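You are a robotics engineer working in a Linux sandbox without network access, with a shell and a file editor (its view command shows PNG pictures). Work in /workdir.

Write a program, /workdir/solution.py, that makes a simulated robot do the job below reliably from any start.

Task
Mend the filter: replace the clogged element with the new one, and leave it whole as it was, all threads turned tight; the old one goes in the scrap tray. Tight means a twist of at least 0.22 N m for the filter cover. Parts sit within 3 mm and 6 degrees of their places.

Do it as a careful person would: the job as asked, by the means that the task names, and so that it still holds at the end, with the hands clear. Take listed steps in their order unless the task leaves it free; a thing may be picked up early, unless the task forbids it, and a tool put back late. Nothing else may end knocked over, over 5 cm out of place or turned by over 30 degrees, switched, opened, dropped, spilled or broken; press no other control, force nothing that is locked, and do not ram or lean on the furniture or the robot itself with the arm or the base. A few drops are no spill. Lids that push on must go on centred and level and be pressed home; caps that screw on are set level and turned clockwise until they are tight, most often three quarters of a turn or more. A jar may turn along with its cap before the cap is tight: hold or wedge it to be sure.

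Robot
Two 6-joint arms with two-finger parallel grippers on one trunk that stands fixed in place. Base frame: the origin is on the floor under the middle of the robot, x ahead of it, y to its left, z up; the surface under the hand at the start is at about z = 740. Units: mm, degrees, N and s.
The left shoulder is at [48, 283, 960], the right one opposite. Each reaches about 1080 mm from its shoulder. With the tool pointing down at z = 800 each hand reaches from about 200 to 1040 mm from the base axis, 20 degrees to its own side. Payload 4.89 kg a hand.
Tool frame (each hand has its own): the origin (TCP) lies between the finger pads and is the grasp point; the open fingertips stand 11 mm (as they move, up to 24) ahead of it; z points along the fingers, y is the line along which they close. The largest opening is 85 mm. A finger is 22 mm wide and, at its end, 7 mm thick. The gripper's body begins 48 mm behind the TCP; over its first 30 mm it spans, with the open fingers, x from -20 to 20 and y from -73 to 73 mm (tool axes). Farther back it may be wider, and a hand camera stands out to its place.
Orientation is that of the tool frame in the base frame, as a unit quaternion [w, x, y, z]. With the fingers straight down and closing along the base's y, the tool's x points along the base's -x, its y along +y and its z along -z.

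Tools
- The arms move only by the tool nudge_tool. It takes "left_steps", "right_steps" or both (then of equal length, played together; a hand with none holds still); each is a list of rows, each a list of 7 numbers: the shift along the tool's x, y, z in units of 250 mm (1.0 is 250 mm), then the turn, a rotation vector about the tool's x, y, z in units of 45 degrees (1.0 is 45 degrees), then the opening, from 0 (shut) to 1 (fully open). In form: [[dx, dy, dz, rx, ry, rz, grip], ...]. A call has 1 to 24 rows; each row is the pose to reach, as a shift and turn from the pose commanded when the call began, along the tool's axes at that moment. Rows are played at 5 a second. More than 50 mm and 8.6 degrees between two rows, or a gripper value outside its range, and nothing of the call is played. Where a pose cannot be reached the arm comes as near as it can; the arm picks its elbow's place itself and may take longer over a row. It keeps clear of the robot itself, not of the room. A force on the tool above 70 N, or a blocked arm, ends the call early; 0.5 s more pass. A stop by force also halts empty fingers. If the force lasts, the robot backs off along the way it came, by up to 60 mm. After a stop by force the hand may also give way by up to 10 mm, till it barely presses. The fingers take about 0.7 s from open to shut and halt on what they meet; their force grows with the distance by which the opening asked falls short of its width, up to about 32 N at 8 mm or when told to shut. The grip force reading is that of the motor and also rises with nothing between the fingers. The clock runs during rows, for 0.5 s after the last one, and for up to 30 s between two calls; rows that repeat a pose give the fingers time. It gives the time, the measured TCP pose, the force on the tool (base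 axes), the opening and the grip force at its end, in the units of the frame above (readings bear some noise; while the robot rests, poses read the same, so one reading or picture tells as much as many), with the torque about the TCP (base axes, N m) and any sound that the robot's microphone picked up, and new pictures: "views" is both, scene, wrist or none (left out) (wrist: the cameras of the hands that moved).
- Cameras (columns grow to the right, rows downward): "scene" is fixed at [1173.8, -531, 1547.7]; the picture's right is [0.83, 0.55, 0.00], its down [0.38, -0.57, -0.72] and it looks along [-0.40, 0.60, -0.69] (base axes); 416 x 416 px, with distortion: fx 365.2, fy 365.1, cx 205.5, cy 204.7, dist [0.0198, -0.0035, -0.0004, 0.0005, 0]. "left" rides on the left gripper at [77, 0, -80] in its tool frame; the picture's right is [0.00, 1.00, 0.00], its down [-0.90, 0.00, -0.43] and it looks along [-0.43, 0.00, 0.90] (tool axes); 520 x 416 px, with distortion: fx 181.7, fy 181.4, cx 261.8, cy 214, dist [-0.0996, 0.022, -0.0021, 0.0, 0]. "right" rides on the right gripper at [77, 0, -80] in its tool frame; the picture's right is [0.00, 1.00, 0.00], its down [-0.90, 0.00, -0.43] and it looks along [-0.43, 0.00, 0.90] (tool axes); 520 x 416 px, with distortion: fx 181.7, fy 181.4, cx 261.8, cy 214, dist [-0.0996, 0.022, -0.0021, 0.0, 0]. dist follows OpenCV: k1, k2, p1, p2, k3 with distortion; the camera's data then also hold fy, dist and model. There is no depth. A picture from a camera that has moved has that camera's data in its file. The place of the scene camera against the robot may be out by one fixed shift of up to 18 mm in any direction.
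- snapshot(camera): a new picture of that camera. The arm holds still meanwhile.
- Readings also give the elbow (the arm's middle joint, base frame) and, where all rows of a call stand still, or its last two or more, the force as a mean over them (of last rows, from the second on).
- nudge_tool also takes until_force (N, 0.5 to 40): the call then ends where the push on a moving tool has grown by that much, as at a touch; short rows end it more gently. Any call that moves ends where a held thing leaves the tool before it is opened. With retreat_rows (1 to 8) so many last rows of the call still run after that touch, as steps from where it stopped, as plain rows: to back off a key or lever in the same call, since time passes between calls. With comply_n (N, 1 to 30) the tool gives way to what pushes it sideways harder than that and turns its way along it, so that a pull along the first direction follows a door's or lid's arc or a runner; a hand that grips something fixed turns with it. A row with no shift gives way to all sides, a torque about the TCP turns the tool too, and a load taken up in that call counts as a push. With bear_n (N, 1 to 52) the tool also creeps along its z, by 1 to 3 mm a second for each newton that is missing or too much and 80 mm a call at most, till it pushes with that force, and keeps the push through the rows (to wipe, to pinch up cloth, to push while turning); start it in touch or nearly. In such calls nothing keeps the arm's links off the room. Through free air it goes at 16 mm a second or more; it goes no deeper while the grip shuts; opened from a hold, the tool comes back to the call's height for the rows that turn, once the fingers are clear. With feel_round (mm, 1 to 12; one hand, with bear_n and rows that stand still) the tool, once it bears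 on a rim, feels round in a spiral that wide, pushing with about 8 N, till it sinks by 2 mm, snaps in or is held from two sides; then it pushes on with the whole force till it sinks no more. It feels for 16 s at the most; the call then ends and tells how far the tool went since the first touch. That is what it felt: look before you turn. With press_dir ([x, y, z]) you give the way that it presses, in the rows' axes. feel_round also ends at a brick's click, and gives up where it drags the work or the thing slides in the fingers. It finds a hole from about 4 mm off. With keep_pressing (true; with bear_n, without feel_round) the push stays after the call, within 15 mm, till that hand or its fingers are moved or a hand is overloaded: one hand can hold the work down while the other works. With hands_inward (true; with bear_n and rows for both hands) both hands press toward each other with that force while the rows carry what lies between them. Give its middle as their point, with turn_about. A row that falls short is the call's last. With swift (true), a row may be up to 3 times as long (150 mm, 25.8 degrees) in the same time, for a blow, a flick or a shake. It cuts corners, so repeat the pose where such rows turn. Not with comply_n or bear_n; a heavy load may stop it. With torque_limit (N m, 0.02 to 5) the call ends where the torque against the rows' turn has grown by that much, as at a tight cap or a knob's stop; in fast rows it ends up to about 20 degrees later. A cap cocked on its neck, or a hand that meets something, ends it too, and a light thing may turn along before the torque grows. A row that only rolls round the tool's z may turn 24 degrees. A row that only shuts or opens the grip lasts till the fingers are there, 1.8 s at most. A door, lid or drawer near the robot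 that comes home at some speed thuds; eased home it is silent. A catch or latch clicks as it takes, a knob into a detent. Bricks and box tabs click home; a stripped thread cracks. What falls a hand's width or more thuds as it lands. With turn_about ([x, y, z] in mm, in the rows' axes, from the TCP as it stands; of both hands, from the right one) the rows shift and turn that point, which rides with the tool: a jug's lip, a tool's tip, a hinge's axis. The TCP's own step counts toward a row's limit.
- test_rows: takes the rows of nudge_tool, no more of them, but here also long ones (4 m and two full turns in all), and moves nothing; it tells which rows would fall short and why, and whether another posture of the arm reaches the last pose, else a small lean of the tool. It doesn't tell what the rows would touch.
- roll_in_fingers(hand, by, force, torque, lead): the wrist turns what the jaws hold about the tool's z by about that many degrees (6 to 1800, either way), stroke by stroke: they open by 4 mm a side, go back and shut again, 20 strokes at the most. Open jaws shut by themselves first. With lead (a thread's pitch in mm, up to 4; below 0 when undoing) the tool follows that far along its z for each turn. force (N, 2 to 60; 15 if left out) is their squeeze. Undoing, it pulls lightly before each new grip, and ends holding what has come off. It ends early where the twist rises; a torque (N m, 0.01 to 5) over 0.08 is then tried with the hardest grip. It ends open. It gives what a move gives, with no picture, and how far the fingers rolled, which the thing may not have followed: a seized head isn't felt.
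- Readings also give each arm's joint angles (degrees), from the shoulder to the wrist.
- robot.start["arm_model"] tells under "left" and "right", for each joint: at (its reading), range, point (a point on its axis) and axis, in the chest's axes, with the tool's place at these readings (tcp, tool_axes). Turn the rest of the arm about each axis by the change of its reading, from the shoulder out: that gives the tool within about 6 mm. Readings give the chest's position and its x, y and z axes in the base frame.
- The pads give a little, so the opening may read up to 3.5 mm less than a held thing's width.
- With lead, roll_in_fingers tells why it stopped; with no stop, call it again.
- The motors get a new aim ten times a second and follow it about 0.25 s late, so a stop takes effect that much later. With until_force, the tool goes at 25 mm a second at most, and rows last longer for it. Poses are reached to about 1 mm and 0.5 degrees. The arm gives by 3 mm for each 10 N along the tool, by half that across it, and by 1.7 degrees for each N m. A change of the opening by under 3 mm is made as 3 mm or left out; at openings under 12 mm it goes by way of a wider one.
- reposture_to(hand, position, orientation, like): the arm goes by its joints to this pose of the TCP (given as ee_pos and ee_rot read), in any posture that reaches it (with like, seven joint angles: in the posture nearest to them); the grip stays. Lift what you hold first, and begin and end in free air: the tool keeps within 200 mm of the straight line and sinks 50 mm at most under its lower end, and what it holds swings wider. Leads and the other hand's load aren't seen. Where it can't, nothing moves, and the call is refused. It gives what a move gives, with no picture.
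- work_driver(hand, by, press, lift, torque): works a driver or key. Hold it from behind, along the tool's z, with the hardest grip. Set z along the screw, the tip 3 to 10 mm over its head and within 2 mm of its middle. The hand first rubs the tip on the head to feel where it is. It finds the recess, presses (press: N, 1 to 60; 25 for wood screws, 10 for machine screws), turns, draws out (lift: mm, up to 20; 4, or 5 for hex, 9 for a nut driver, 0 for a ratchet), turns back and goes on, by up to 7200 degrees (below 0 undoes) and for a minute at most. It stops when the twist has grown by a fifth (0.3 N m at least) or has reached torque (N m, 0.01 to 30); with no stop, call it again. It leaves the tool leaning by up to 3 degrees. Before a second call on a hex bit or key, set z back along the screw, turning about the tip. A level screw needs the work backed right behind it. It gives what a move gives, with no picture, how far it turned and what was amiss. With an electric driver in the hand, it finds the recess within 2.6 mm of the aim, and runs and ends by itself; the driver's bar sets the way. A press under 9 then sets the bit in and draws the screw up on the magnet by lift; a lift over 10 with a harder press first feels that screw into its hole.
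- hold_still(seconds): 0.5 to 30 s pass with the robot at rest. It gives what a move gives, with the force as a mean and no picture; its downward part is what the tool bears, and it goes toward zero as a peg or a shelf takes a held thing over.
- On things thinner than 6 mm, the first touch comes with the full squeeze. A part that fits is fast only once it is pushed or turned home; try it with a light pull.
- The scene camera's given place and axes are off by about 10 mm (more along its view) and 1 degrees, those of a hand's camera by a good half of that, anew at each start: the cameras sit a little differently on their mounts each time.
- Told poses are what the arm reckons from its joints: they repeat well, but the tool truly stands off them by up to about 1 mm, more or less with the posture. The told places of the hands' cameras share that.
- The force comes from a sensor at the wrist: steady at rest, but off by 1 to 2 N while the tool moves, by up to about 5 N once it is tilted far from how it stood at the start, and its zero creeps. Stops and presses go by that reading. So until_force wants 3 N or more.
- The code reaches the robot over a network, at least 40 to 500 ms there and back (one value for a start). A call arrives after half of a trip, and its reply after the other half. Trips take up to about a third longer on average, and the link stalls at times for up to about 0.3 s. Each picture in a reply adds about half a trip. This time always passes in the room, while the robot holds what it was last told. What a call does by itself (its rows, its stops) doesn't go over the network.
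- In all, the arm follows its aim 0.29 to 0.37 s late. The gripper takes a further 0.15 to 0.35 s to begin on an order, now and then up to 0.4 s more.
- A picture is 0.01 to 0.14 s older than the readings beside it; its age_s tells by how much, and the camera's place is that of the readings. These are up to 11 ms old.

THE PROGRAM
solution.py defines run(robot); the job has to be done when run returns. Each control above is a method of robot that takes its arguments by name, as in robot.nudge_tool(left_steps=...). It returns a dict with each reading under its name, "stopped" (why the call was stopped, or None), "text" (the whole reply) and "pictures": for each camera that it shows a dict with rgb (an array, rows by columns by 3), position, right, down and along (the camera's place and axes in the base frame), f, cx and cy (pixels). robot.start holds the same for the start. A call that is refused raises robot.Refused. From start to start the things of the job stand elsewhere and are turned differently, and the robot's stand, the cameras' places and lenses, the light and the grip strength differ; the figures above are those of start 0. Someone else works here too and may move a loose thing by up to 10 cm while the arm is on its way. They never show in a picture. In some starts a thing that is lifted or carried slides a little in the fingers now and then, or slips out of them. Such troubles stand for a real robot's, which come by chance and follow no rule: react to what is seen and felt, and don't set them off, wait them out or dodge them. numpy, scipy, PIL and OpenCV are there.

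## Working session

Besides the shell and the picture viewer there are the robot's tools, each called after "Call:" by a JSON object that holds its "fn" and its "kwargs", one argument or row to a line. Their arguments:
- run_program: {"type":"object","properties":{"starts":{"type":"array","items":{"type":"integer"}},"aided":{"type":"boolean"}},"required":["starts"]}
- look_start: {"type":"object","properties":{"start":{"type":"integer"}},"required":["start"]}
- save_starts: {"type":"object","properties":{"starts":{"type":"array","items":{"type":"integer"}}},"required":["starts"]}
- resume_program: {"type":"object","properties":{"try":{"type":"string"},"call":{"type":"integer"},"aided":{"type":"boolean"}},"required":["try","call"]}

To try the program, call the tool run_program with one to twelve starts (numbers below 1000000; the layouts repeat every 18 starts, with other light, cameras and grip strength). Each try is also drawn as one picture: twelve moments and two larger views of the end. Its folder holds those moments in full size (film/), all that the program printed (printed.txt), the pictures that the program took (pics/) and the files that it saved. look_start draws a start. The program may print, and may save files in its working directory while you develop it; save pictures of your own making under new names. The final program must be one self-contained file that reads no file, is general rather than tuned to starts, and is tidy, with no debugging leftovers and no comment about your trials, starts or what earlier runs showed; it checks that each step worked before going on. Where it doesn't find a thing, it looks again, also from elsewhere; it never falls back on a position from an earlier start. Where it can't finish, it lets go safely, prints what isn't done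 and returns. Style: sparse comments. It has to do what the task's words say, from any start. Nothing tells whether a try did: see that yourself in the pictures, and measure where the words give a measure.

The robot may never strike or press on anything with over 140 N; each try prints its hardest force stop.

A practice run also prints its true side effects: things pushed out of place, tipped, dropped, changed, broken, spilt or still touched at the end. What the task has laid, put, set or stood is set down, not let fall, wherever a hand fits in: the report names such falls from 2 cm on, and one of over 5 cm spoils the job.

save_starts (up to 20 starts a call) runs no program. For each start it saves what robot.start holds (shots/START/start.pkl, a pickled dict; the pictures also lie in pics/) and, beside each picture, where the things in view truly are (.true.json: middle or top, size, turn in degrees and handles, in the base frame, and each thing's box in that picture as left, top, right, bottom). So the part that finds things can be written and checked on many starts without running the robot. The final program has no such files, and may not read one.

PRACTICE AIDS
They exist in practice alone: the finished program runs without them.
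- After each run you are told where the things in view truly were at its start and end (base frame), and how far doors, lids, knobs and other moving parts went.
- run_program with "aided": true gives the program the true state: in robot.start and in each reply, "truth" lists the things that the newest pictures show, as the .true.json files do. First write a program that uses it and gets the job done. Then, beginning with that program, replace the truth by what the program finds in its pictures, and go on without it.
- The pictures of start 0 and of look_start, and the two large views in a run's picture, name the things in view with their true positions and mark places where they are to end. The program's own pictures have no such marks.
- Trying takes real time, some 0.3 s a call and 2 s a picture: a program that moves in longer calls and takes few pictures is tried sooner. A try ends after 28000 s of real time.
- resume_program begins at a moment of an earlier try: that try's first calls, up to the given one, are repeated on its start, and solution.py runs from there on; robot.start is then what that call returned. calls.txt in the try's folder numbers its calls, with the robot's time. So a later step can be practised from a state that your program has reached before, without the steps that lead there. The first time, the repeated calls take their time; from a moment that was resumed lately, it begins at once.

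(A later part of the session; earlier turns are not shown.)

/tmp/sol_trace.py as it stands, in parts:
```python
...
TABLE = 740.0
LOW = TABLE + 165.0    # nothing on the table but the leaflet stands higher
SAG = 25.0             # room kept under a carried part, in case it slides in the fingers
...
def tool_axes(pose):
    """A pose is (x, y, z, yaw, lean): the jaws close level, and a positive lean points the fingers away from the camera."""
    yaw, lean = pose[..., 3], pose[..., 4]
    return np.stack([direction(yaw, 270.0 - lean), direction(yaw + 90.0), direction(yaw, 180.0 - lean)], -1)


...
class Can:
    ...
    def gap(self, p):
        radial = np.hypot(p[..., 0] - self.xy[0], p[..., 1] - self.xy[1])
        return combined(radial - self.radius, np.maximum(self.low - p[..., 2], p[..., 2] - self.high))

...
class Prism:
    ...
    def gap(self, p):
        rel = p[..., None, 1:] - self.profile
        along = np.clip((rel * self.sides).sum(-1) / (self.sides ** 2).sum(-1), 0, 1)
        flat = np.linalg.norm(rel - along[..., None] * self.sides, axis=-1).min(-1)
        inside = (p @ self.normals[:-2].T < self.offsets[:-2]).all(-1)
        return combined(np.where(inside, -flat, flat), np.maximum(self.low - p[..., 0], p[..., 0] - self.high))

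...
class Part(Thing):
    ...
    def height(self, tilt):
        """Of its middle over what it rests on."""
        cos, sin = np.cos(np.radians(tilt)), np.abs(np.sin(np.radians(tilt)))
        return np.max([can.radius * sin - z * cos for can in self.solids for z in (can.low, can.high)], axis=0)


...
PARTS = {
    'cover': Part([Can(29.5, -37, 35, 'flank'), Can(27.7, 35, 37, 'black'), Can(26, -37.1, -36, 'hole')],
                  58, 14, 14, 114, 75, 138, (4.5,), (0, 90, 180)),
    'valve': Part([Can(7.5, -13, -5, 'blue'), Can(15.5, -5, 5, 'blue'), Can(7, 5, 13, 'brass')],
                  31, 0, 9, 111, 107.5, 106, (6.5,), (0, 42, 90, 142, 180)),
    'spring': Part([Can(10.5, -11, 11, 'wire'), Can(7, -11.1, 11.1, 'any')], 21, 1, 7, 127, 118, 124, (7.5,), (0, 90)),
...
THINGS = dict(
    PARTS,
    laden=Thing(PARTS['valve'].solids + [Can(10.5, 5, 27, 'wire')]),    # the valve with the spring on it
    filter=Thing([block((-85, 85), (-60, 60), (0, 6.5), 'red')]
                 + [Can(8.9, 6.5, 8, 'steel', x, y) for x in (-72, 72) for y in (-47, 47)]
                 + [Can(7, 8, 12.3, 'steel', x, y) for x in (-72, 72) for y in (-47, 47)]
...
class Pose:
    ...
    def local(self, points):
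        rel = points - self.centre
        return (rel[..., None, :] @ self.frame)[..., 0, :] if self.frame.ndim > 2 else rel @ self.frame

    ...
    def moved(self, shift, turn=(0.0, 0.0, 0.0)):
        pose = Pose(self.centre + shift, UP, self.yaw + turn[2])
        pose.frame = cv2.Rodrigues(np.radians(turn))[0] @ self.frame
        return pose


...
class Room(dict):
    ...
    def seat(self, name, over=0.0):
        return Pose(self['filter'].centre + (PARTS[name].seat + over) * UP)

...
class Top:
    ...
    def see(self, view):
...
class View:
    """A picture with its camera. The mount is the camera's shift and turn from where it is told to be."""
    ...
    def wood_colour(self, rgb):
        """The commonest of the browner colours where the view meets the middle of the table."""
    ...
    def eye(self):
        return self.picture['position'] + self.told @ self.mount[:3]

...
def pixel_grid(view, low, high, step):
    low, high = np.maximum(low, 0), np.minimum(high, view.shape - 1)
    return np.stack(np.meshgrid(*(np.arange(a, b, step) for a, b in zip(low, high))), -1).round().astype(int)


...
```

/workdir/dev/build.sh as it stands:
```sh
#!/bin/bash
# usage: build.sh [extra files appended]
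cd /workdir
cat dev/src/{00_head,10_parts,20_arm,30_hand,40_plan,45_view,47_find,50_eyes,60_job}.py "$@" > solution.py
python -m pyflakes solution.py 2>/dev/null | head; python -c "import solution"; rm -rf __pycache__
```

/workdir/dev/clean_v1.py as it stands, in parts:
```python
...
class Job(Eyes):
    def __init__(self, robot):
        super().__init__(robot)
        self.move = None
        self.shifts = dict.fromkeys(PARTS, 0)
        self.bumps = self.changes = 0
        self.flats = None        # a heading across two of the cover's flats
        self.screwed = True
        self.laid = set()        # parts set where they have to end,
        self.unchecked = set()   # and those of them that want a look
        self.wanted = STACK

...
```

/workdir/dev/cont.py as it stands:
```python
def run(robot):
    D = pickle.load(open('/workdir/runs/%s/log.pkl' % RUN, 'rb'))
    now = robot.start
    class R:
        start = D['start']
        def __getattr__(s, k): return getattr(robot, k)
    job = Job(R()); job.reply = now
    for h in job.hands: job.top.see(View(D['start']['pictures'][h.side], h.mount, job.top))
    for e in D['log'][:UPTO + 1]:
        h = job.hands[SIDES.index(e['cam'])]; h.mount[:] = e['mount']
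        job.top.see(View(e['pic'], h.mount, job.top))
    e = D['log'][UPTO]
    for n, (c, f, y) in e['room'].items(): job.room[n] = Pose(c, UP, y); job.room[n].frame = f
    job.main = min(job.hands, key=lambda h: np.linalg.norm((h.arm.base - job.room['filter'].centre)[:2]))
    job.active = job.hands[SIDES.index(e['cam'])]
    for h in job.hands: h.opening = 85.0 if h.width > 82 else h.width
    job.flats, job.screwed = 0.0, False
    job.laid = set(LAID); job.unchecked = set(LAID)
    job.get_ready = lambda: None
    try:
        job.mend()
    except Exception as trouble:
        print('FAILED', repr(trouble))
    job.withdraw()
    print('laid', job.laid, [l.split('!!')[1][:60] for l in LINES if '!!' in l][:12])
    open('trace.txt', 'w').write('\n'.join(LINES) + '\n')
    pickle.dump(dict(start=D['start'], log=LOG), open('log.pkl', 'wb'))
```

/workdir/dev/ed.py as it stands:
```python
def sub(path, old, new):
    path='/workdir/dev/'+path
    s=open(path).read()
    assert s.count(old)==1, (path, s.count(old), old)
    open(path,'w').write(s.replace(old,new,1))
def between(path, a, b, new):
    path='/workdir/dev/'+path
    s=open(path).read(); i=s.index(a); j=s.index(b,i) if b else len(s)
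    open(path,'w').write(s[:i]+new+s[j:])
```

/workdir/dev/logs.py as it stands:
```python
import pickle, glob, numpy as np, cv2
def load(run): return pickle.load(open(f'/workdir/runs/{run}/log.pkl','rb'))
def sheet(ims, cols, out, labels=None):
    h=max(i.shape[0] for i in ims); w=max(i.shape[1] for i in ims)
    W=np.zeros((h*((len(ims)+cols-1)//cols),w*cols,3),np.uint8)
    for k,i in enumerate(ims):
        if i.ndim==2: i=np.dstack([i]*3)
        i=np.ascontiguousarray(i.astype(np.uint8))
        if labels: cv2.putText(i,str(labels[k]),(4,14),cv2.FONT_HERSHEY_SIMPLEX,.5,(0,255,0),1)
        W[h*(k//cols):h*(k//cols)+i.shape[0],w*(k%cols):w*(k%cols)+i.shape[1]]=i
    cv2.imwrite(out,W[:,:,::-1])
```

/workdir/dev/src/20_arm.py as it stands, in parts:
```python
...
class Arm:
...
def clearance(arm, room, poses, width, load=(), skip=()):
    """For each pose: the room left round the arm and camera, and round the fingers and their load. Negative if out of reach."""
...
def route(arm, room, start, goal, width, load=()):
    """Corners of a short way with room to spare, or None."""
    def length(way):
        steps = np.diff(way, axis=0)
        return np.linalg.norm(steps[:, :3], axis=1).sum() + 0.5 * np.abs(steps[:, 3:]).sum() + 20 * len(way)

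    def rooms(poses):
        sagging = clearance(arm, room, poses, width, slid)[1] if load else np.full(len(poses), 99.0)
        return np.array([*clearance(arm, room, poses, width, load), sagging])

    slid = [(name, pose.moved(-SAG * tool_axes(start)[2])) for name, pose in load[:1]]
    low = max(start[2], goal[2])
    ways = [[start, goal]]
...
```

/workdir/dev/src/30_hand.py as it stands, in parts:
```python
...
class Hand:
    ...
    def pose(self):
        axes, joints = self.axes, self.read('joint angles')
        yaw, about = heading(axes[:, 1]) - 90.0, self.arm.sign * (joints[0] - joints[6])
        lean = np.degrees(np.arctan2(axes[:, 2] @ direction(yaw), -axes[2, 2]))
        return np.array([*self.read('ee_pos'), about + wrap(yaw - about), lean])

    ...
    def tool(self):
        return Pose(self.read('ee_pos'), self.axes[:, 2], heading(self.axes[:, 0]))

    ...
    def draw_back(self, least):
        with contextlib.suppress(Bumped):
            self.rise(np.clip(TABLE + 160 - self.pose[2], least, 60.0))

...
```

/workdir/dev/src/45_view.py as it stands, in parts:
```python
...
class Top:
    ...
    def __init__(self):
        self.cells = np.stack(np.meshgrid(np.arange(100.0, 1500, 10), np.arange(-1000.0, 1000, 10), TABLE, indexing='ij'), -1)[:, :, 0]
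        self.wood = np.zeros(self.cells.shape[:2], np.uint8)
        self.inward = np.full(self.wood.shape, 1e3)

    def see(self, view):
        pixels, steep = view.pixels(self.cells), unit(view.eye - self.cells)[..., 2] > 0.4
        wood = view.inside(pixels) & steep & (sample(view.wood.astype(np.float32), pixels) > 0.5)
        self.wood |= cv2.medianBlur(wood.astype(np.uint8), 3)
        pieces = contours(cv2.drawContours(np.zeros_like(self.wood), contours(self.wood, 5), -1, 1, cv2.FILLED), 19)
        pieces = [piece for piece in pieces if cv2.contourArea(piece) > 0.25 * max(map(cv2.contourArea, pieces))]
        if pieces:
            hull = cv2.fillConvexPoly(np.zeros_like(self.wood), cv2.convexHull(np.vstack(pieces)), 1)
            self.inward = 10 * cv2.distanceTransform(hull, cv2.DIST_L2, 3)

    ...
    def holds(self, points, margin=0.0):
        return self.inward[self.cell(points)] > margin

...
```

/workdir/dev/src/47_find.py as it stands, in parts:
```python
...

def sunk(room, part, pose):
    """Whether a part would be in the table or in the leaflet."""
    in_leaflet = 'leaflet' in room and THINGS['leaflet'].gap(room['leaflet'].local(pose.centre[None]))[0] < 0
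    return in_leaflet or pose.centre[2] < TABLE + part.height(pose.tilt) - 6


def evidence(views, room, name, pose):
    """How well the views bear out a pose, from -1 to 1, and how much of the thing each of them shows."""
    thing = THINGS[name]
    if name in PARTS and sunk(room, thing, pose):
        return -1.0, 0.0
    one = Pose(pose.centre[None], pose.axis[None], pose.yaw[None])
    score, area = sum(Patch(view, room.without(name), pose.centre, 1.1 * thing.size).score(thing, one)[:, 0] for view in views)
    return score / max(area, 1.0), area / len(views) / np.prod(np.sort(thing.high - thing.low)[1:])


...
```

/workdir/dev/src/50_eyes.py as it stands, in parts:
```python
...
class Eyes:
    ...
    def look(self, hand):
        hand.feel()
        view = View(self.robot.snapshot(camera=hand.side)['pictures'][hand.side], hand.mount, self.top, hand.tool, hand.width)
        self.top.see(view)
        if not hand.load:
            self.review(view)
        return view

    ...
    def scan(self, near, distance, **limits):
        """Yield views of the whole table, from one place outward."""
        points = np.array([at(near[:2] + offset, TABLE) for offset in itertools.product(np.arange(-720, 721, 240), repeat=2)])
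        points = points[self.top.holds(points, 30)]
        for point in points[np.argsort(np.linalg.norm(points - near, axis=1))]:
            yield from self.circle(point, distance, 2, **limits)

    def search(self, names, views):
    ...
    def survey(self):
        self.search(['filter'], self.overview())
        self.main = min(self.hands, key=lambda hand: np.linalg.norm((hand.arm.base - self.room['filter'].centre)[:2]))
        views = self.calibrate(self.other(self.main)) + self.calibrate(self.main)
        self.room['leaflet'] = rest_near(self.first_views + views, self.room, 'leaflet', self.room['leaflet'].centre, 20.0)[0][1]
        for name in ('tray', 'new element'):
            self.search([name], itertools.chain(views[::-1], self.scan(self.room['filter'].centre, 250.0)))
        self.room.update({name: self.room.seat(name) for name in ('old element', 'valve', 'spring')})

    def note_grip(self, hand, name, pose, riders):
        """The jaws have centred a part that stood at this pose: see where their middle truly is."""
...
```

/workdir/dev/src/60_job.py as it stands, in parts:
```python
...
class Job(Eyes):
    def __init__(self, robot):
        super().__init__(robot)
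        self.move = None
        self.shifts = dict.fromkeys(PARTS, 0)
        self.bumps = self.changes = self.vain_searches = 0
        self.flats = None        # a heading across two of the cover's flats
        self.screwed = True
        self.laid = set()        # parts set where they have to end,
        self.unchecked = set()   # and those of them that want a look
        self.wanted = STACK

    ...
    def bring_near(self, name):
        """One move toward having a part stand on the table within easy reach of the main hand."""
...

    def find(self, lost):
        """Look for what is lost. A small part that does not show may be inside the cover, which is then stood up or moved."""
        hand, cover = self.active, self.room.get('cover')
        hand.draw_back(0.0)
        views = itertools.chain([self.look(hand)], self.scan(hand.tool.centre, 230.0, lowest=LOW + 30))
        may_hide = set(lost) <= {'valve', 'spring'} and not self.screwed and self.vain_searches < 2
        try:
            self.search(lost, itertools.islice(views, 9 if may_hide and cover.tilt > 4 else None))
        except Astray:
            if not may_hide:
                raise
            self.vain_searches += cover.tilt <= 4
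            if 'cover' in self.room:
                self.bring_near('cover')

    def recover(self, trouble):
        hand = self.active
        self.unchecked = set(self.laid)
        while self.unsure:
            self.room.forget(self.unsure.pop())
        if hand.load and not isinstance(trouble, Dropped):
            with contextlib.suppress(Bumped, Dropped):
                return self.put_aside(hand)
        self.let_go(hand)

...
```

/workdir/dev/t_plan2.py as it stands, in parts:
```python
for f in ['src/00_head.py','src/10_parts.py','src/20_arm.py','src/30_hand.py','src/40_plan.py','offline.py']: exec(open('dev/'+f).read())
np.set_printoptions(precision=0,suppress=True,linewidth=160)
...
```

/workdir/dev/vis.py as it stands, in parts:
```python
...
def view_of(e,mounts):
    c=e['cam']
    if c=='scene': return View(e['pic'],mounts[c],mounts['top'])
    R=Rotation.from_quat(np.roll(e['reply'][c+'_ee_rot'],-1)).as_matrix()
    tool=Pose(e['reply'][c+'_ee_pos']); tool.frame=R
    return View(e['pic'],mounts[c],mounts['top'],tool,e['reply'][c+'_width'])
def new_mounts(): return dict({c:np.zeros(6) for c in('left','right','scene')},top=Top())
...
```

View /workdir/pics/x1.png

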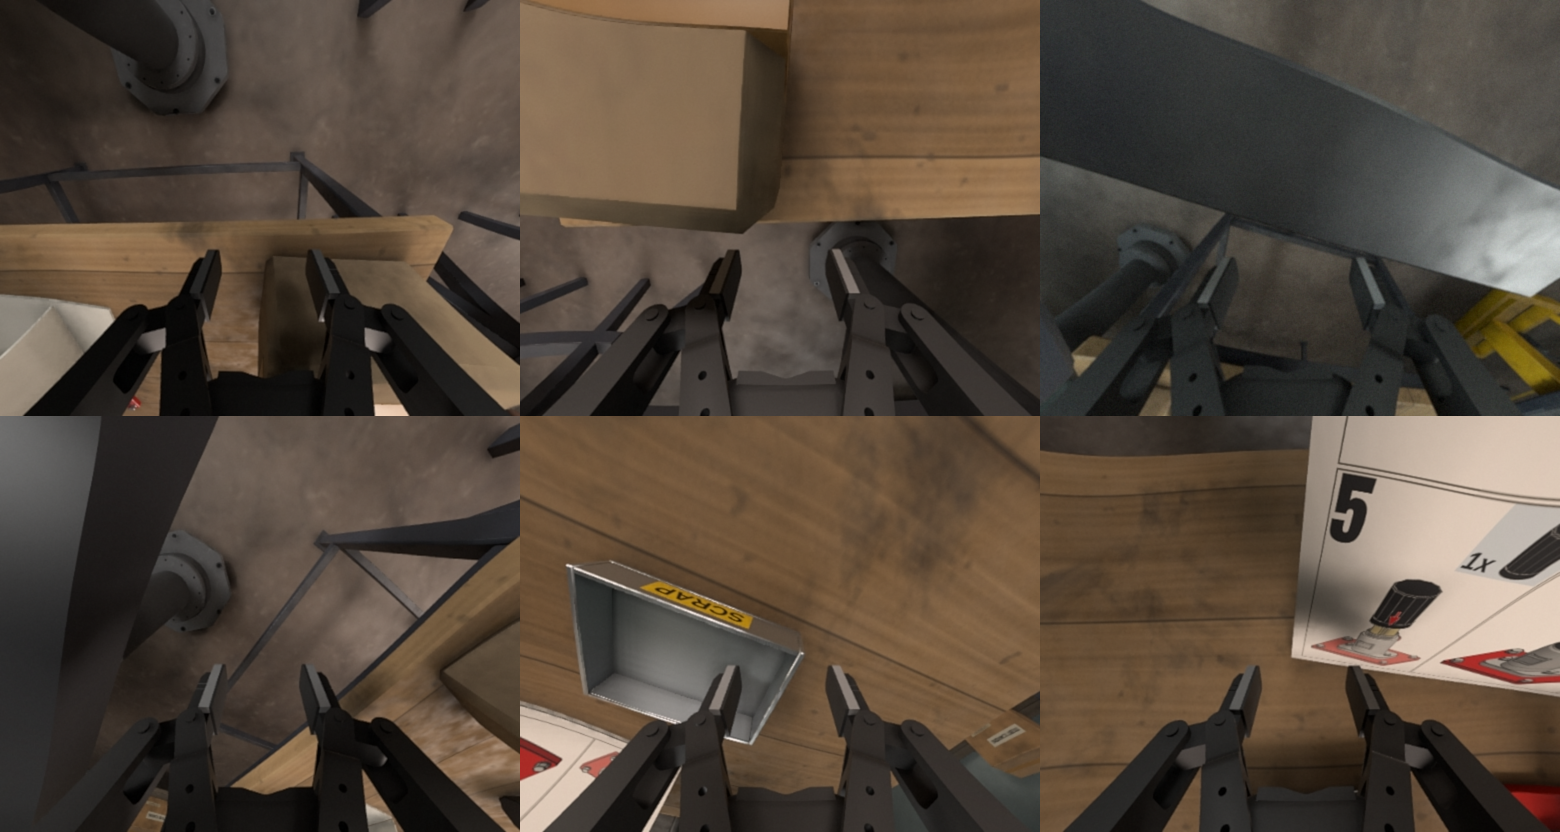

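View /workdir/pics/x2.png

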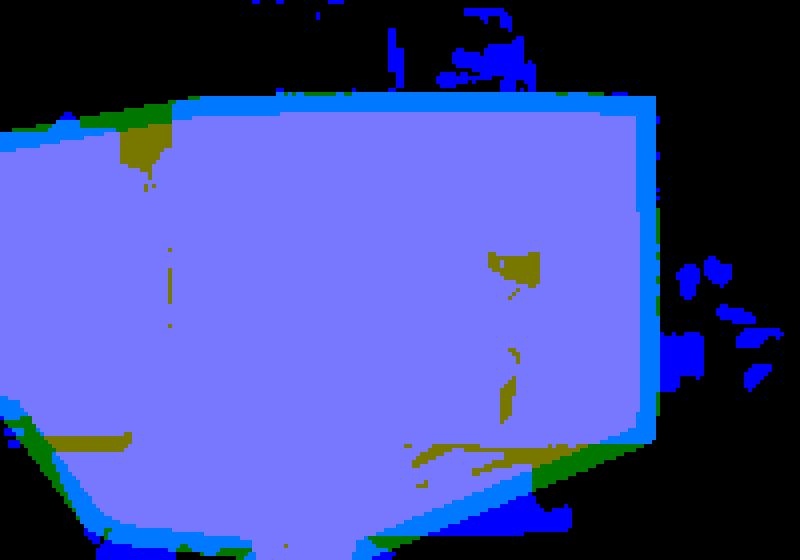

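```bash
cd /workdir; cat > dev/t_x.py <<'EOF'
from vis import *
D=load('045_start135')
m=new_mounts(); t=m['top']
def mid(v):
    pixels = pixel_grid(v, (0, 0), v.shape * [1, 0.65], 3).reshape(-1, 2)
    rays = v.rays(pixels)
    places = v.eye + rays * (TABLE - v.eye[2]) / np.minimum(rays[:, 2:], -1e-3)
    middle = (np.abs(places[:, :2] - [780, 0]) < [350, 480]).all(1)
    return middle.sum()
for c in('left','right'): t.see(View(D['start']['pictures'][c],m[c],t))
D0=load('041_start135')
for i,e in enumerate(D0['log'][:24]+D['log']):
    m[e['cam']][:]=e['mount']; v=view_of(e,m); a=(t.inward>0).sum(); t.see(v); c=t.cells[t.inward>0]
    w=v.wood_colour(np.asarray(e['pic']['rgb'],np.float32))
    if abs((t.inward>0).sum()-a)>60 or mid(v)<2500: print(i-24,e['cam'],mid(v),(t.inward>0).sum(),c.min(0)[:2],c.max(0)[:2],w/w[1],w[1])
EOF
cd dev && python t_x.py
```

```text
-24 left 8043 10019 [ 390. -640.] [1260.  560.] [1.18 1.   0.72] 81.0
-23 left 12174 10443 [ 390. -660.] [1260.  560.] [1.17 1.   0.73] 91.55556
-19 right 12198 10524 [ 390. -660.] [1260.  560.] [1.31 1.   0.71] 93.55556
-14 left 13882 10608 [ 390. -660.] [1260.  560.] [1.17 1.   0.73] 99.77778
31 left 7996 11164 [ 330. -660.] [1260.  560.] [1.18 1.   0.72] 84.666664
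59 right 5915 11492 [ 330. -660.] [1260.  620.] [1.29 1.   0.72] 99.611115
60 right 329 12279 [ 240. -660.] [1260.  640.] [1.17 1.   0.88] 78.22222
61 right 6340 12433 [ 240. -660.] [1260.  670.] [1.3  1.   0.72] 93.0
108 right 451 12709 [ 210. -660.] [1260.  670.] [1.17 1.   0.88] 84.22222
109 right 1527 12715 [ 210. -660.] [1260.  670.] [1.29 1.   0.71] 94.666664
110 right 1904 12715 [ 210. -660.] [1260.  670.] [1.28 1.   0.73] 109.888885
112 right 4915 13142 [ 180. -660.] [1260.  670.] [1.05 1.   0.91] 129.77777
114 left 102 15669 [ 100. -660.] [1260.  890.] [1.03 1.   0.92] 85.333336
115 left 0 17005 [ 100. -660.] [1260.  990.] [1.05 1.   0.91] 88.55556
116 left 263 17172 [ 100. -660.] [1260.  990.] [1.06 1.   0.9 ] 77.0
117 left 0 17223 [ 100. -660.] [1260.  990.] [1.04 1.   0.92] 78.22222
118 left 0 17372 [ 100. -660.] [1260.  990.] [1.05 1.   0.91] 86.55556
120 left 875 17387 [ 100. -660.] [1260.  990.] [1.05 1.   0.9 ] 79.22222
121 right 354 17387 [ 100. -660.] [1260.  990.] [1.17 1.   0.88] 84.333336
122 right 3 17401 [ 100. -660.] [1260.  990.] [1.17 1.   0.88] 83.77778
123 right 4 17401 [ 100. -660.] [1260.  990.] [1.17 1.   0.88] 79.22222
124 right 4 17401 [ 100. -660.] [1260.  990.] [1.17 1.   0.88] 92.44444
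125 right 4 17401 [ 100. -660.] [1260.  990.] [1.17 1.   0.88] 83.77778
126 right 4 17401 [ 100. -660.] [1260.  990.] [1.17 1.   0.88] 88.22222
127 right 4 17401 [ 100. -660.] [1260.  990.] [1.17 1.   0.88] 89.666664
128 right 4 17401 [ 100. -660.] [1260.  990.] [1.17 1.   0.88] 81.44444
129 right 4 17401 [ 100. -660.] [1260.  990.] [1.17 1.   0.88] 79.888885
130 right 4 17401 [ 100. -660.] [1260.  990.] [1.17 1.   0.88] 84.888885
```

```bash
cd /workdir/dev; cat ed.py; cat > e10.py <<'EOF'
from ed import *
sub('src/45_view.py', """        self.inward = np.full(self.wood.shape, 1e3)

""", """        self.inward = np.full(self.wood.shape, 1e3)
        self.rim_known = False

""")
sub('src/45_view.py', "        if pieces:\n            hull", "        if pieces and not self.rim_known:\n            hull")
sub('src/50_eyes.py', """        self.room.update({name: self.room.seat(name) for name in ('old element', 'valve', 'spring')})
""", """        self.room.update({name: self.room.seat(name) for name in ('old element', 'valve', 'spring')})
        self.top.rim_known = True
""")
sub('src/47_find.py', '''def sunk(room, part, pose):
    """Whether a part would be in the table or in the leaflet."""
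    in_leaflet = 'leaflet' in room and THINGS['leaflet'].gap(room['leaflet'].local(pose.centre[None]))[0] < 0
    return in_leaflet or pose.centre[2] < TABLE + part.height(pose.tilt) - 6
''', '''def possible(top, room, part, pose):
    """Whether a part would be over the table and outside the leaflet and the carton."""
    outside = room.gap(pose.centre[None], set(room) - {'leaflet', 'carton'})[0] > -4
    return outside and top.holds(pose.centre, 20) and pose.centre[2] > TABLE + part.height(pose.tilt) - 6
''')
sub('src/47_find.py', "    if name in PARTS and sunk(room, thing, pose):", "    if name in PARTS and not possible(views[0].top, room, thing, pose):")
sub('src/20_arm.py', """    def rooms(poses):
        sagging = clearance(arm, room, poses, width, slid)[1] if load else np.full(len(poses), 99.0)
        return np.array([*clearance(arm, room, poses, width, load), sagging])

    slid = [(name, pose.moved(-SAG * tool_axes(start)[2])) for name, pose in load[:1]]
""", """    def rooms(poses):
        slid = [(name, pose.moved(-SAG * tool_axes(start)[2])) for name, pose in load[:1]]
        sagging = clearance(arm, room, poses, width, slid)[1] if load else np.full(len(poses), 99.0)
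        return np.array([*clearance(arm, room, poses, width, load), sagging])

""")
sub('src/60_job.py', "        self.bumps = self.changes = self.vain_searches = 0\n", "        self.bumps = self.changes = 0\n")
sub('src/60_job.py', "        self.screwed = True\n        self.laid", "        self.screwed = True\n        self.cover_fell = False\n        self.laid")
between('src/60_job.py', "    def find(self, lost):", "    def recover(", '''    def find(self, lost):
        """Look for what is lost. A fallen cover may have taken a small part with it: it is then stood up, and then moved."""
        hand = self.active
        hand.draw_back(0.0)
        self.cover_fell |= 'cover' in lost
        inside = self.cover_fell and not self.screwed and set(lost) <= {'valve', 'spring'}
        views = itertools.chain([self.look(hand)], self.scan(hand.tool.centre, 230.0, lowest=LOW + 30))
        try:
            self.search(lost, itertools.islice(views, 3 if inside else None))
        except Astray:
            if not inside:
                raise
            if 'cover' in self.room:
                upright = self.room['cover'].tilt < 4
                self.bring_near('cover')
                self.cover_fell = not upright

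''')
EOF
python e10.py; grep -n "def find" -A22 src/60_job.py; cat ../runs/041_start135/trace.txt | grep -v 'grip_cover\|turn_cover' | sed -n '20,70p' | cut -c1-150
```

```text
def sub(path, old, new):
    path='/workdir/dev/'+path
    s=open(path).read()
    assert s.count(old)==1, (path, s.count(old), old)
    open(path,'w').write(s.replace(old,new,1))
def between(path, a, b, new):
    path='/workdir/dev/'+path
    s=open(path).read(); i=s.index(a); j=s.index(b,i) if b else len(s)
    open(path,'w').write(s[:i]+new+s[j:])
355:    def find(self, lost):
356-        """Look for what is lost. A fallen cover may have taken a small part with it: it is then stood up, and then moved."""
357-        hand = self.active
358-        hand.draw_back(0.0)
359-        self.cover_fell |= 'cover' in lost
360-        inside = self.cover_fell and not self.screwed and set(lost) <= {'valve', 'spring'}
361-        views = itertools.chain([self.look(hand)], self.scan(hand.tool.centre, 230.0, lowest=LOW + 30))
362-        try:
363-            self.search(lost, itertools.islice(views, 3 if inside else None))
364-        except Astray:
365-            if not inside:
366-                raise
367-            if 'cover' in self.room:
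368-                upright = self.room['cover'].tilt < 4
369-                self.bring_near('cover')
370-                self.cover_fell = not upright
371-
372-    def recover(self, trouble):
373-        hand = self.active
374-        self.unchecked = set(self.laid)
375-        while self.unsure:
376-            self.room.forget(self.unsure.pop())
377-        if hand.load and not isinstance(trouble, Dropped):
   62     spot new element none 
   62     spot new element: [803.6 165.7 780.1] t0 off [-0.4  2.7  0.1] true t0 0.72 0.78
   62     examine new element
   74       look #9 left [803.1 164.2 936.3  -9.4   0.4]
   79       look #10 left [ 803.9  166.3  935.2 -128.9    0.1]
   79       spot new element: [803.9 162.4 780.1] t0 off [-0.1 -0.6  0.1] true t0 0.70 0.74
   79       spot new element: [802.9 162.3 780.1] t0 off [-1.1 -0.7  0.1] true t0 0.70 0.74
   86       look #11 left [ 804.7  162.5  849.7 -129.4    0.1]
   92       look #12 left [804.7 162.3 849.9  -9.1   0.1]
   97       look #13 left [804.1 162.9 850.3 110.7   0.2]
   97       new element: [802.9 162.8 780.1] t0 off [-1.1 -0.2  0.1] true t0
   97   leaflet [ 658.8 -103.5  740. ] 79 true [ 662.  -103.8  873. ]80.0 tray: [ 810. -287.  740.] t0 true None tNone
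   97 unscrew 
  200 bring_near cover
  200   take cover right pick [819.6 -39.3 873.3  17.6   0. ] place [ 909.6 -189.3  796.4    6.4    0. ] tilt 0.0 cost 135
  210     look #14 right [819.6 -39.2 939.3  17.6  -0.3]
  210       confirm cover: cover: [819.3 -38.6 854. ] t0 off [-0.7  1.4 -0. ] true t0 q 0.73 0.91
  225       look #15 right [820.4 -38.8 874.1  17.2   0.3]
  225       note_grip cover: held [ 1.1  0.2 20.1] pitch -0.3 w 59.9 true [ 0.8 -0.9 20.1] t0
  229   set_down  right pick [819.6 -39.3 873.3  17.6   0. ] place [ 909.6 -189.3  796.4    6.4    0. ] tilt 0.0 cost 135
  234     !! Dropped  [ 822.9  -45.2 1012.1   17.1    0. ]
  234 recover 
  234   let_go 
  240 look #16 right [ 823.   -45.1 1027.3   17.2   -0.1]
  240 search ['cover']
  240   spot cover: [725.3 133.3 777. ] t180 off [-0.7  1.3  0. ] true t180 0.87 0.86
  240   examine cover
  245     look #17 right [725.8 133.3 966.2 -89.2   0. ]
  250     look #18 right [725.3 133.3 967.   30.6  -0.2]
  250     spot cover: [725.1 132.7 777. ] t180 off [-0.9  0.7  0. ] true t180 0.81 0.89
  250     spot cover: [726.4 133.6 777. ] t180 off [0.4 1.6 0. ] true t180 0.90 0.92
  258     look #19 right [725.3 132.9 868.9 -88.9  -0.1]
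  264     look #20 right [725.3 132.8 869.3  30.6   0.3]
  270     look #21 right [725.  132.8 869.3 150.7  -0.1]
  270     cover: [725.7 132.3 777. ] t180 off [-0.3  0.3  0. ] true t180
  270 bring_near valve
  270   take valve right pick [819.6 -39.3 871.1  17.6   0. ] place [ 729.6 -159.3  773.1   10.5    0. ] tilt 0.0 cost 105
  287     look #22 right [819.5 -39.9 915.4  17.7   0. ]
  287       confirm valve: valve: [819.9 -39.2 851. ] t0 off [-0.1  0.8  0. ] true t0 q 0.83 0.83
  287     !! Changed  [819.5 -39.9 915.4  17.7   0. ]
  289 look #23 right [819.5 -39.9 915.3  17.7  -0.1]
  289 search ['spring']
  289   spot spring none 
  295   look #24 right [ 682.1 -191.5 1095.9   47.8   29.8]
  295   spot spring none 
  300   look #25 right [ 668.5   98.4 1093.9  -42.6   30.3]
  300   spot spring none 
  304   look #26 right [634.2 -14.5 961.9  24.4 -14.8]
  304   spot spring: [ 616.8 -287.5  750.5] t90 h-98 off [-115.2 -429.5   -5.5] true t180 0.86 0.31
  304   examine spring
  308     look #27 right [ 616.4 -287.7  942.2   -0.1   -0.1]
```

```bash
cd /workdir/dev; cat > e11.py <<'EOF'
from ed import *
sub('src/20_arm.py', """        return np.linalg.norm(steps[:, :3], axis=1).sum() + 0.5 * np.abs(steps[:, 3:]).sum() + 20 * len(way)
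""", """        return np.linalg.norm(steps[:, :3], axis=1).sum() + 0.5 * np.abs(steps[:, 3:]).sum() + 20 * len(way) + 3 * bool(load) * way[:, 2].max()
""")
sub('src/20_arm.py', '"""Corners of a short way with room to spare, or None."""', '"""Corners of a short way with room to spare, or None. A load is carried low."""')
sub('cont.py', "job.flats, job.screwed = 0.0, False", "job.flats, job.screwed = 0.0, False; job.cover_fell = job.top.rim_known = True")
EOF
python e11.py; cd ..; dev/build.sh dev/trace.py dev/cont.py dev/which_cont.py; tail -3 solution.py
```

```text
    open('trace.txt', 'w').write('\n'.join(LINES) + '\n')
    pickle.dump(dict(start=D['start'], log=LOG), open('log.pkl', 'wb'))
RUN, UPTO, LAID = '041_start135', 23, ()
```

Call:
{"fn": "resume_program", "kwargs": {
  "try": "041_start135",
  "call": 142,
  "aided": true
}}

```text
start 135: the program ran to its end; ended at 1592 s after 614 calls; force stops 0; side effects: none; picture: runs/046_start135/film.png
truly, at the start (base frame, mm): new element middle [804.0, 163.0, 780.0], turned 162.0 degrees; filter cover middle [820.0, -40.0, 848.0], turned 90.0 degrees; scrap tray top [810.0, -290.0, 744.0], turned 92.0 degrees; leaflet middle [567.0, -87.0, 873.0], turned 80.0 degrees; wipes carton middle [480.0, 430.0, 795.0], turned 84.0 degrees; scrap tray middle [810.0, -290.0, 756.0], turned 92.0 degrees
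truly, at the end (base frame, mm): hold-down spring middle [818.0, -39.0, 867.0], turned 63.0 degrees; filter cover middle [820.0, -40.0, 848.0], turned -152.0 degrees; clogged element middle [806.0, -290.0, 784.0], turned 90.0 degrees; scrap tray top [810.0, -290.0, 744.0], turned 92.0 degrees; wipes carton middle [480.0, 430.0, 795.0], turned 84.0 degrees
laid {'valve', 'spring', 'old element', 'cover', 'new element'} [' Astray cannot find the spring [ 855.9 -228.2  821.2 -115.9 ', ' Astray cannot find the spring [671.7 372.2 990.8 -28.6  30.', ' Astray cannot find the spring [ 627.5 -307.9  814.5  148.7 ']
```

```bash
cd /workdir; cut -c1-150 runs/046_start135/trace.txt | grep -v 'grip_cover\|turn_cover\|look #\|set_down\|spot spring none' | head -75
```

```text
  293 search ['spring']
  305   spot spring: [ 845.9 -225.2  754.5] t90 h179 0.37 1.13
  305   examine spring
  333     spring: None
  333   !! Astray cannot find the spring [ 855.9 -228.2  821.2 -115.9    0.1]
  333 bring_near cover
  333   take cover left pick [ 727.7  134.6  792.8 -132.7   35. ] place [800.8 301.8 772.5  45.  -55. ] tilt 90 cost 378
  357       confirm cover: cover: [725.1 131.1 777. ] t180 off [-0.9 -0.9  0. ] true t180 q 0.68 0.58
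  368       note_grip cover: held [ 6.3 -0.4 14.2] pitch 145.3 w 59.6 true [ 7.4 -0.2 13.5] t180
  395 search ['spring']
  395   spot spring: [ 549.5 -433.4  751.1] t0 0.73 0.60
  395   examine cover
  406     spot cover: [793.  287.5 769.5] t90 h-135 off [-1.   0.5  0.5] true t89 0.96 1.09
  406     spot cover: [791.9 288.1 769.5] t90 h44 off [-2.1  1.1  0.5] true t89 0.95 1.10
  425     cover: [792.9 286.9 769.5] t90 h-134 off [-1.1 -0.1  0.5] true t89
  425   examine spring
  444     spot spring: [ 791.1 -243.4  754.5] t90 h-79 0.49 0.80
  444     spot spring: [ 620.1 -279.8  750.5] t90 h-102 0.59 0.27
  470     spring: None
  482   spot spring: [816.7 315.8 750.5] t90 h176 0.40 0.98
  482   examine spring
  512     spring: None
  521   !! Astray cannot find the spring [671.7 372.2 990.8 -28.6  30. ]
  521 bring_near cover
  521   take cover left pick [785.2 279.  773.8  46.1  35. ] place [ 702.2 -215.9  788.1   53.5  -55. ] tilt 0.0 cost 481
  532       confirm cover: cover: [793.8 288.3 769.5] t90 h-133 off [-0.2  1.3  0.5] true t89 q 0.98 1.00
  546       note_grip cover: held [-6.5  0.2  9.2] pitch 54.9 w 58.0 true [-5.6  0.5  9.2] t89
  595 search ['spring']
  595   spot spring: [ 599.5 -310.5  750.5] t90 h26 0.85 0.43
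  595   examine cover
  606     spot cover: [ 700.1 -220.3  777.1] t0 off [ 1.1 -0.3  0.1] true t0 0.91 0.80
  606     spot cover: [ 709.8 -229.7  769.5] t90 h133 off [10.8 -9.7 -7.5] true t0 0.81 0.93
  626     cover: [ 698.7 -220.   777.1] t0 off [-0.3 -0.   0.1] true t0
  626   examine spring
  649     spot spring: [ 791.  -344.5  754.5] t90 h101 off [-155.  -741.5    3.5] true t180 0.65 1.08
  670     spring: None true [946.0, 397.0, 751.0] t180
  685   spot spring: [ 605.7 -316.6  750.5] t90 h61 off [-340.3 -713.6   -0.5] true t180 0.84 0.46
  685   examine spring
  694     spot spring: [ 616.4 -299.9  751.1] t0 off [-329.6 -696.9    0.1] true t180 0.66 0.33
  694     spot spring: [ 790.8 -344.9  754.5] t90 h99 off [-155.2 -741.9    3.5] true t180 0.64 1.07
  715     spring: None true [946.0, 397.0, 751.0] t180
  715   !! Astray cannot find the spring [ 627.5 -307.9  814.5  148.7   14.9]
  715 bring_near cover
  715   take cover right pick [ 698.7 -220.   796.4   20.9    0. ] place [ 909.6 -189.3  796.4    6.4    0. ] tilt 0.0 cost 138
  729       confirm cover: cover: [ 699.5 -219.7  777.1] t0 off [0.5 0.3 0.1] true t0 q 0.82 0.86
  740       note_grip cover: held [-0.1  0.2 19.5] pitch -0.1 w 58.5 true [ 0.5 -0.1 19.6] t0
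  766     confirm cover: cover: [ 909.2 -189.1  777.1] t0 off [ 0.2 -0.1  0.1] true t0 q 0.87 0.97
  769 search ['spring']
  769   spot spring: [ 852.9 -362.2  751.1] t0 off [ -93.1 -759.2    0.1] true t180 0.45 0.56
  769   examine spring
  782     spot spring: [1174.3 -281.5  750.5] t90 h113 off [ 228.3 -678.5   -0.5] true t180 0.38 0.97
  802     spring: None true [946.0, 397.0, 751.0] t180
  812   spot spring: [946.9 397.9 750.5] t90 h137 off [ 0.9  0.9 -0.5] true t180 0.85 0.83
  812   examine spring
  826     spot spring: [945.1 397.8 750.5] t90 h-142 off [-0.9  0.8 -0.5] true t180 0.81 1.15
  826     spot spring: [945.  397.  750.5] t90 h-0 off [-1.  -0.  -0.5] true t180 0.85 1.16
  847     spring: [945.5 396.8 751.1] t0 off [-0.5 -0.2  0.1] true t180
  847 bring_near valve
  847   take valve right pick [819.9 -39.2 871.1  17.6   0. ] place [ 729.6 -159.3  773.1   10.5    0. ] tilt 0.0 cost 105
  873       confirm valve: valve: [820.1 -39.3 851. ] t0 off [ 0.1  0.7 -0. ] true t0 q 0.81 0.80
  884       note_grip valve: held [-0.3  0.2 20.2] pitch -0.2 w 31.6 true [-0.3 -0.1 20.2] t0
  908     confirm valve: valve: [ 729.2 -158.7  753. ] t0 off [ 0.2  0.3 -0. ] true t0 q 0.69 0.82
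  908 scrap old element
  908   take old element right pick [819.6 -39.3 846.7   2.6   0. ] place [ 810.  -287.   824.8   -0.1    0. ] tilt 0.0 cost 53
  922       confirm old element: old element: [820. -39. 806.] t0 off [-0.  1.  0.] true t0 q 0.78 0.15
  936       note_grip old element: held [-0.9  0.2 41. ] pitch 0.2 w 39.2 true [-0.8 -0.7 41. ] t0
  954     confirm tray: tray: [ 806.1 -289.2  740. ] t0 off [ -3.9   0.8 -16. ] true t0 q 0.73 1.10
  964 check 
  973     confirm tray: tray: [ 809.8 -288.9  740. ] t0 off [ -0.2   1.1 -16. ] true t0 q 0.95 0.83
  973     confirm old element: old element: [ 805.4 -289.6  784.1] t0 off [-0.6  0.4  0.1] true t0 q 0.57 0.80
  973 install new element
  973   bring_near new element
  973     take new element right pick [801.2 161.8 820.2  30.   10. ] place [ 937.8 -310.3  820.2   28.5   10. ] tilt 0.0 cost 206
 1005         confirm new element: new element: [803.  164.8 780.1] t0 off [0.  1.8 0.1] true t0 q 0.83 0.80
 1012         note_grip new element: held [ 4.9  0.2 40.4] pitch -9.9 w 39.5 true [ 5.4  0.  40.5] t0
```

View /workdir/runs/046_start135/film.png

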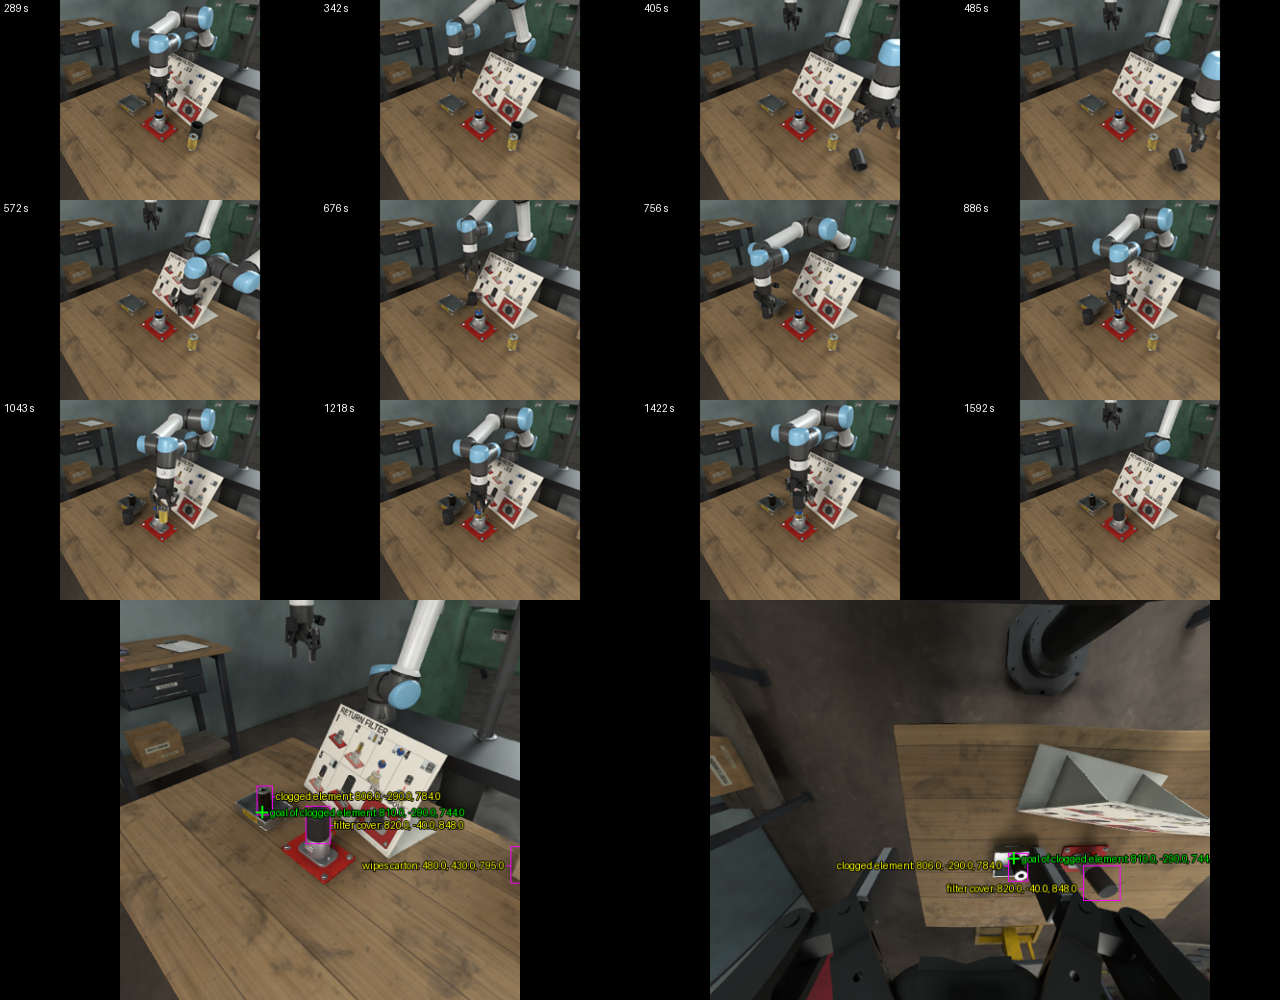

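```bash
cd /workdir; dev/build.sh dev/trace.py
```

```text
(no output)
```

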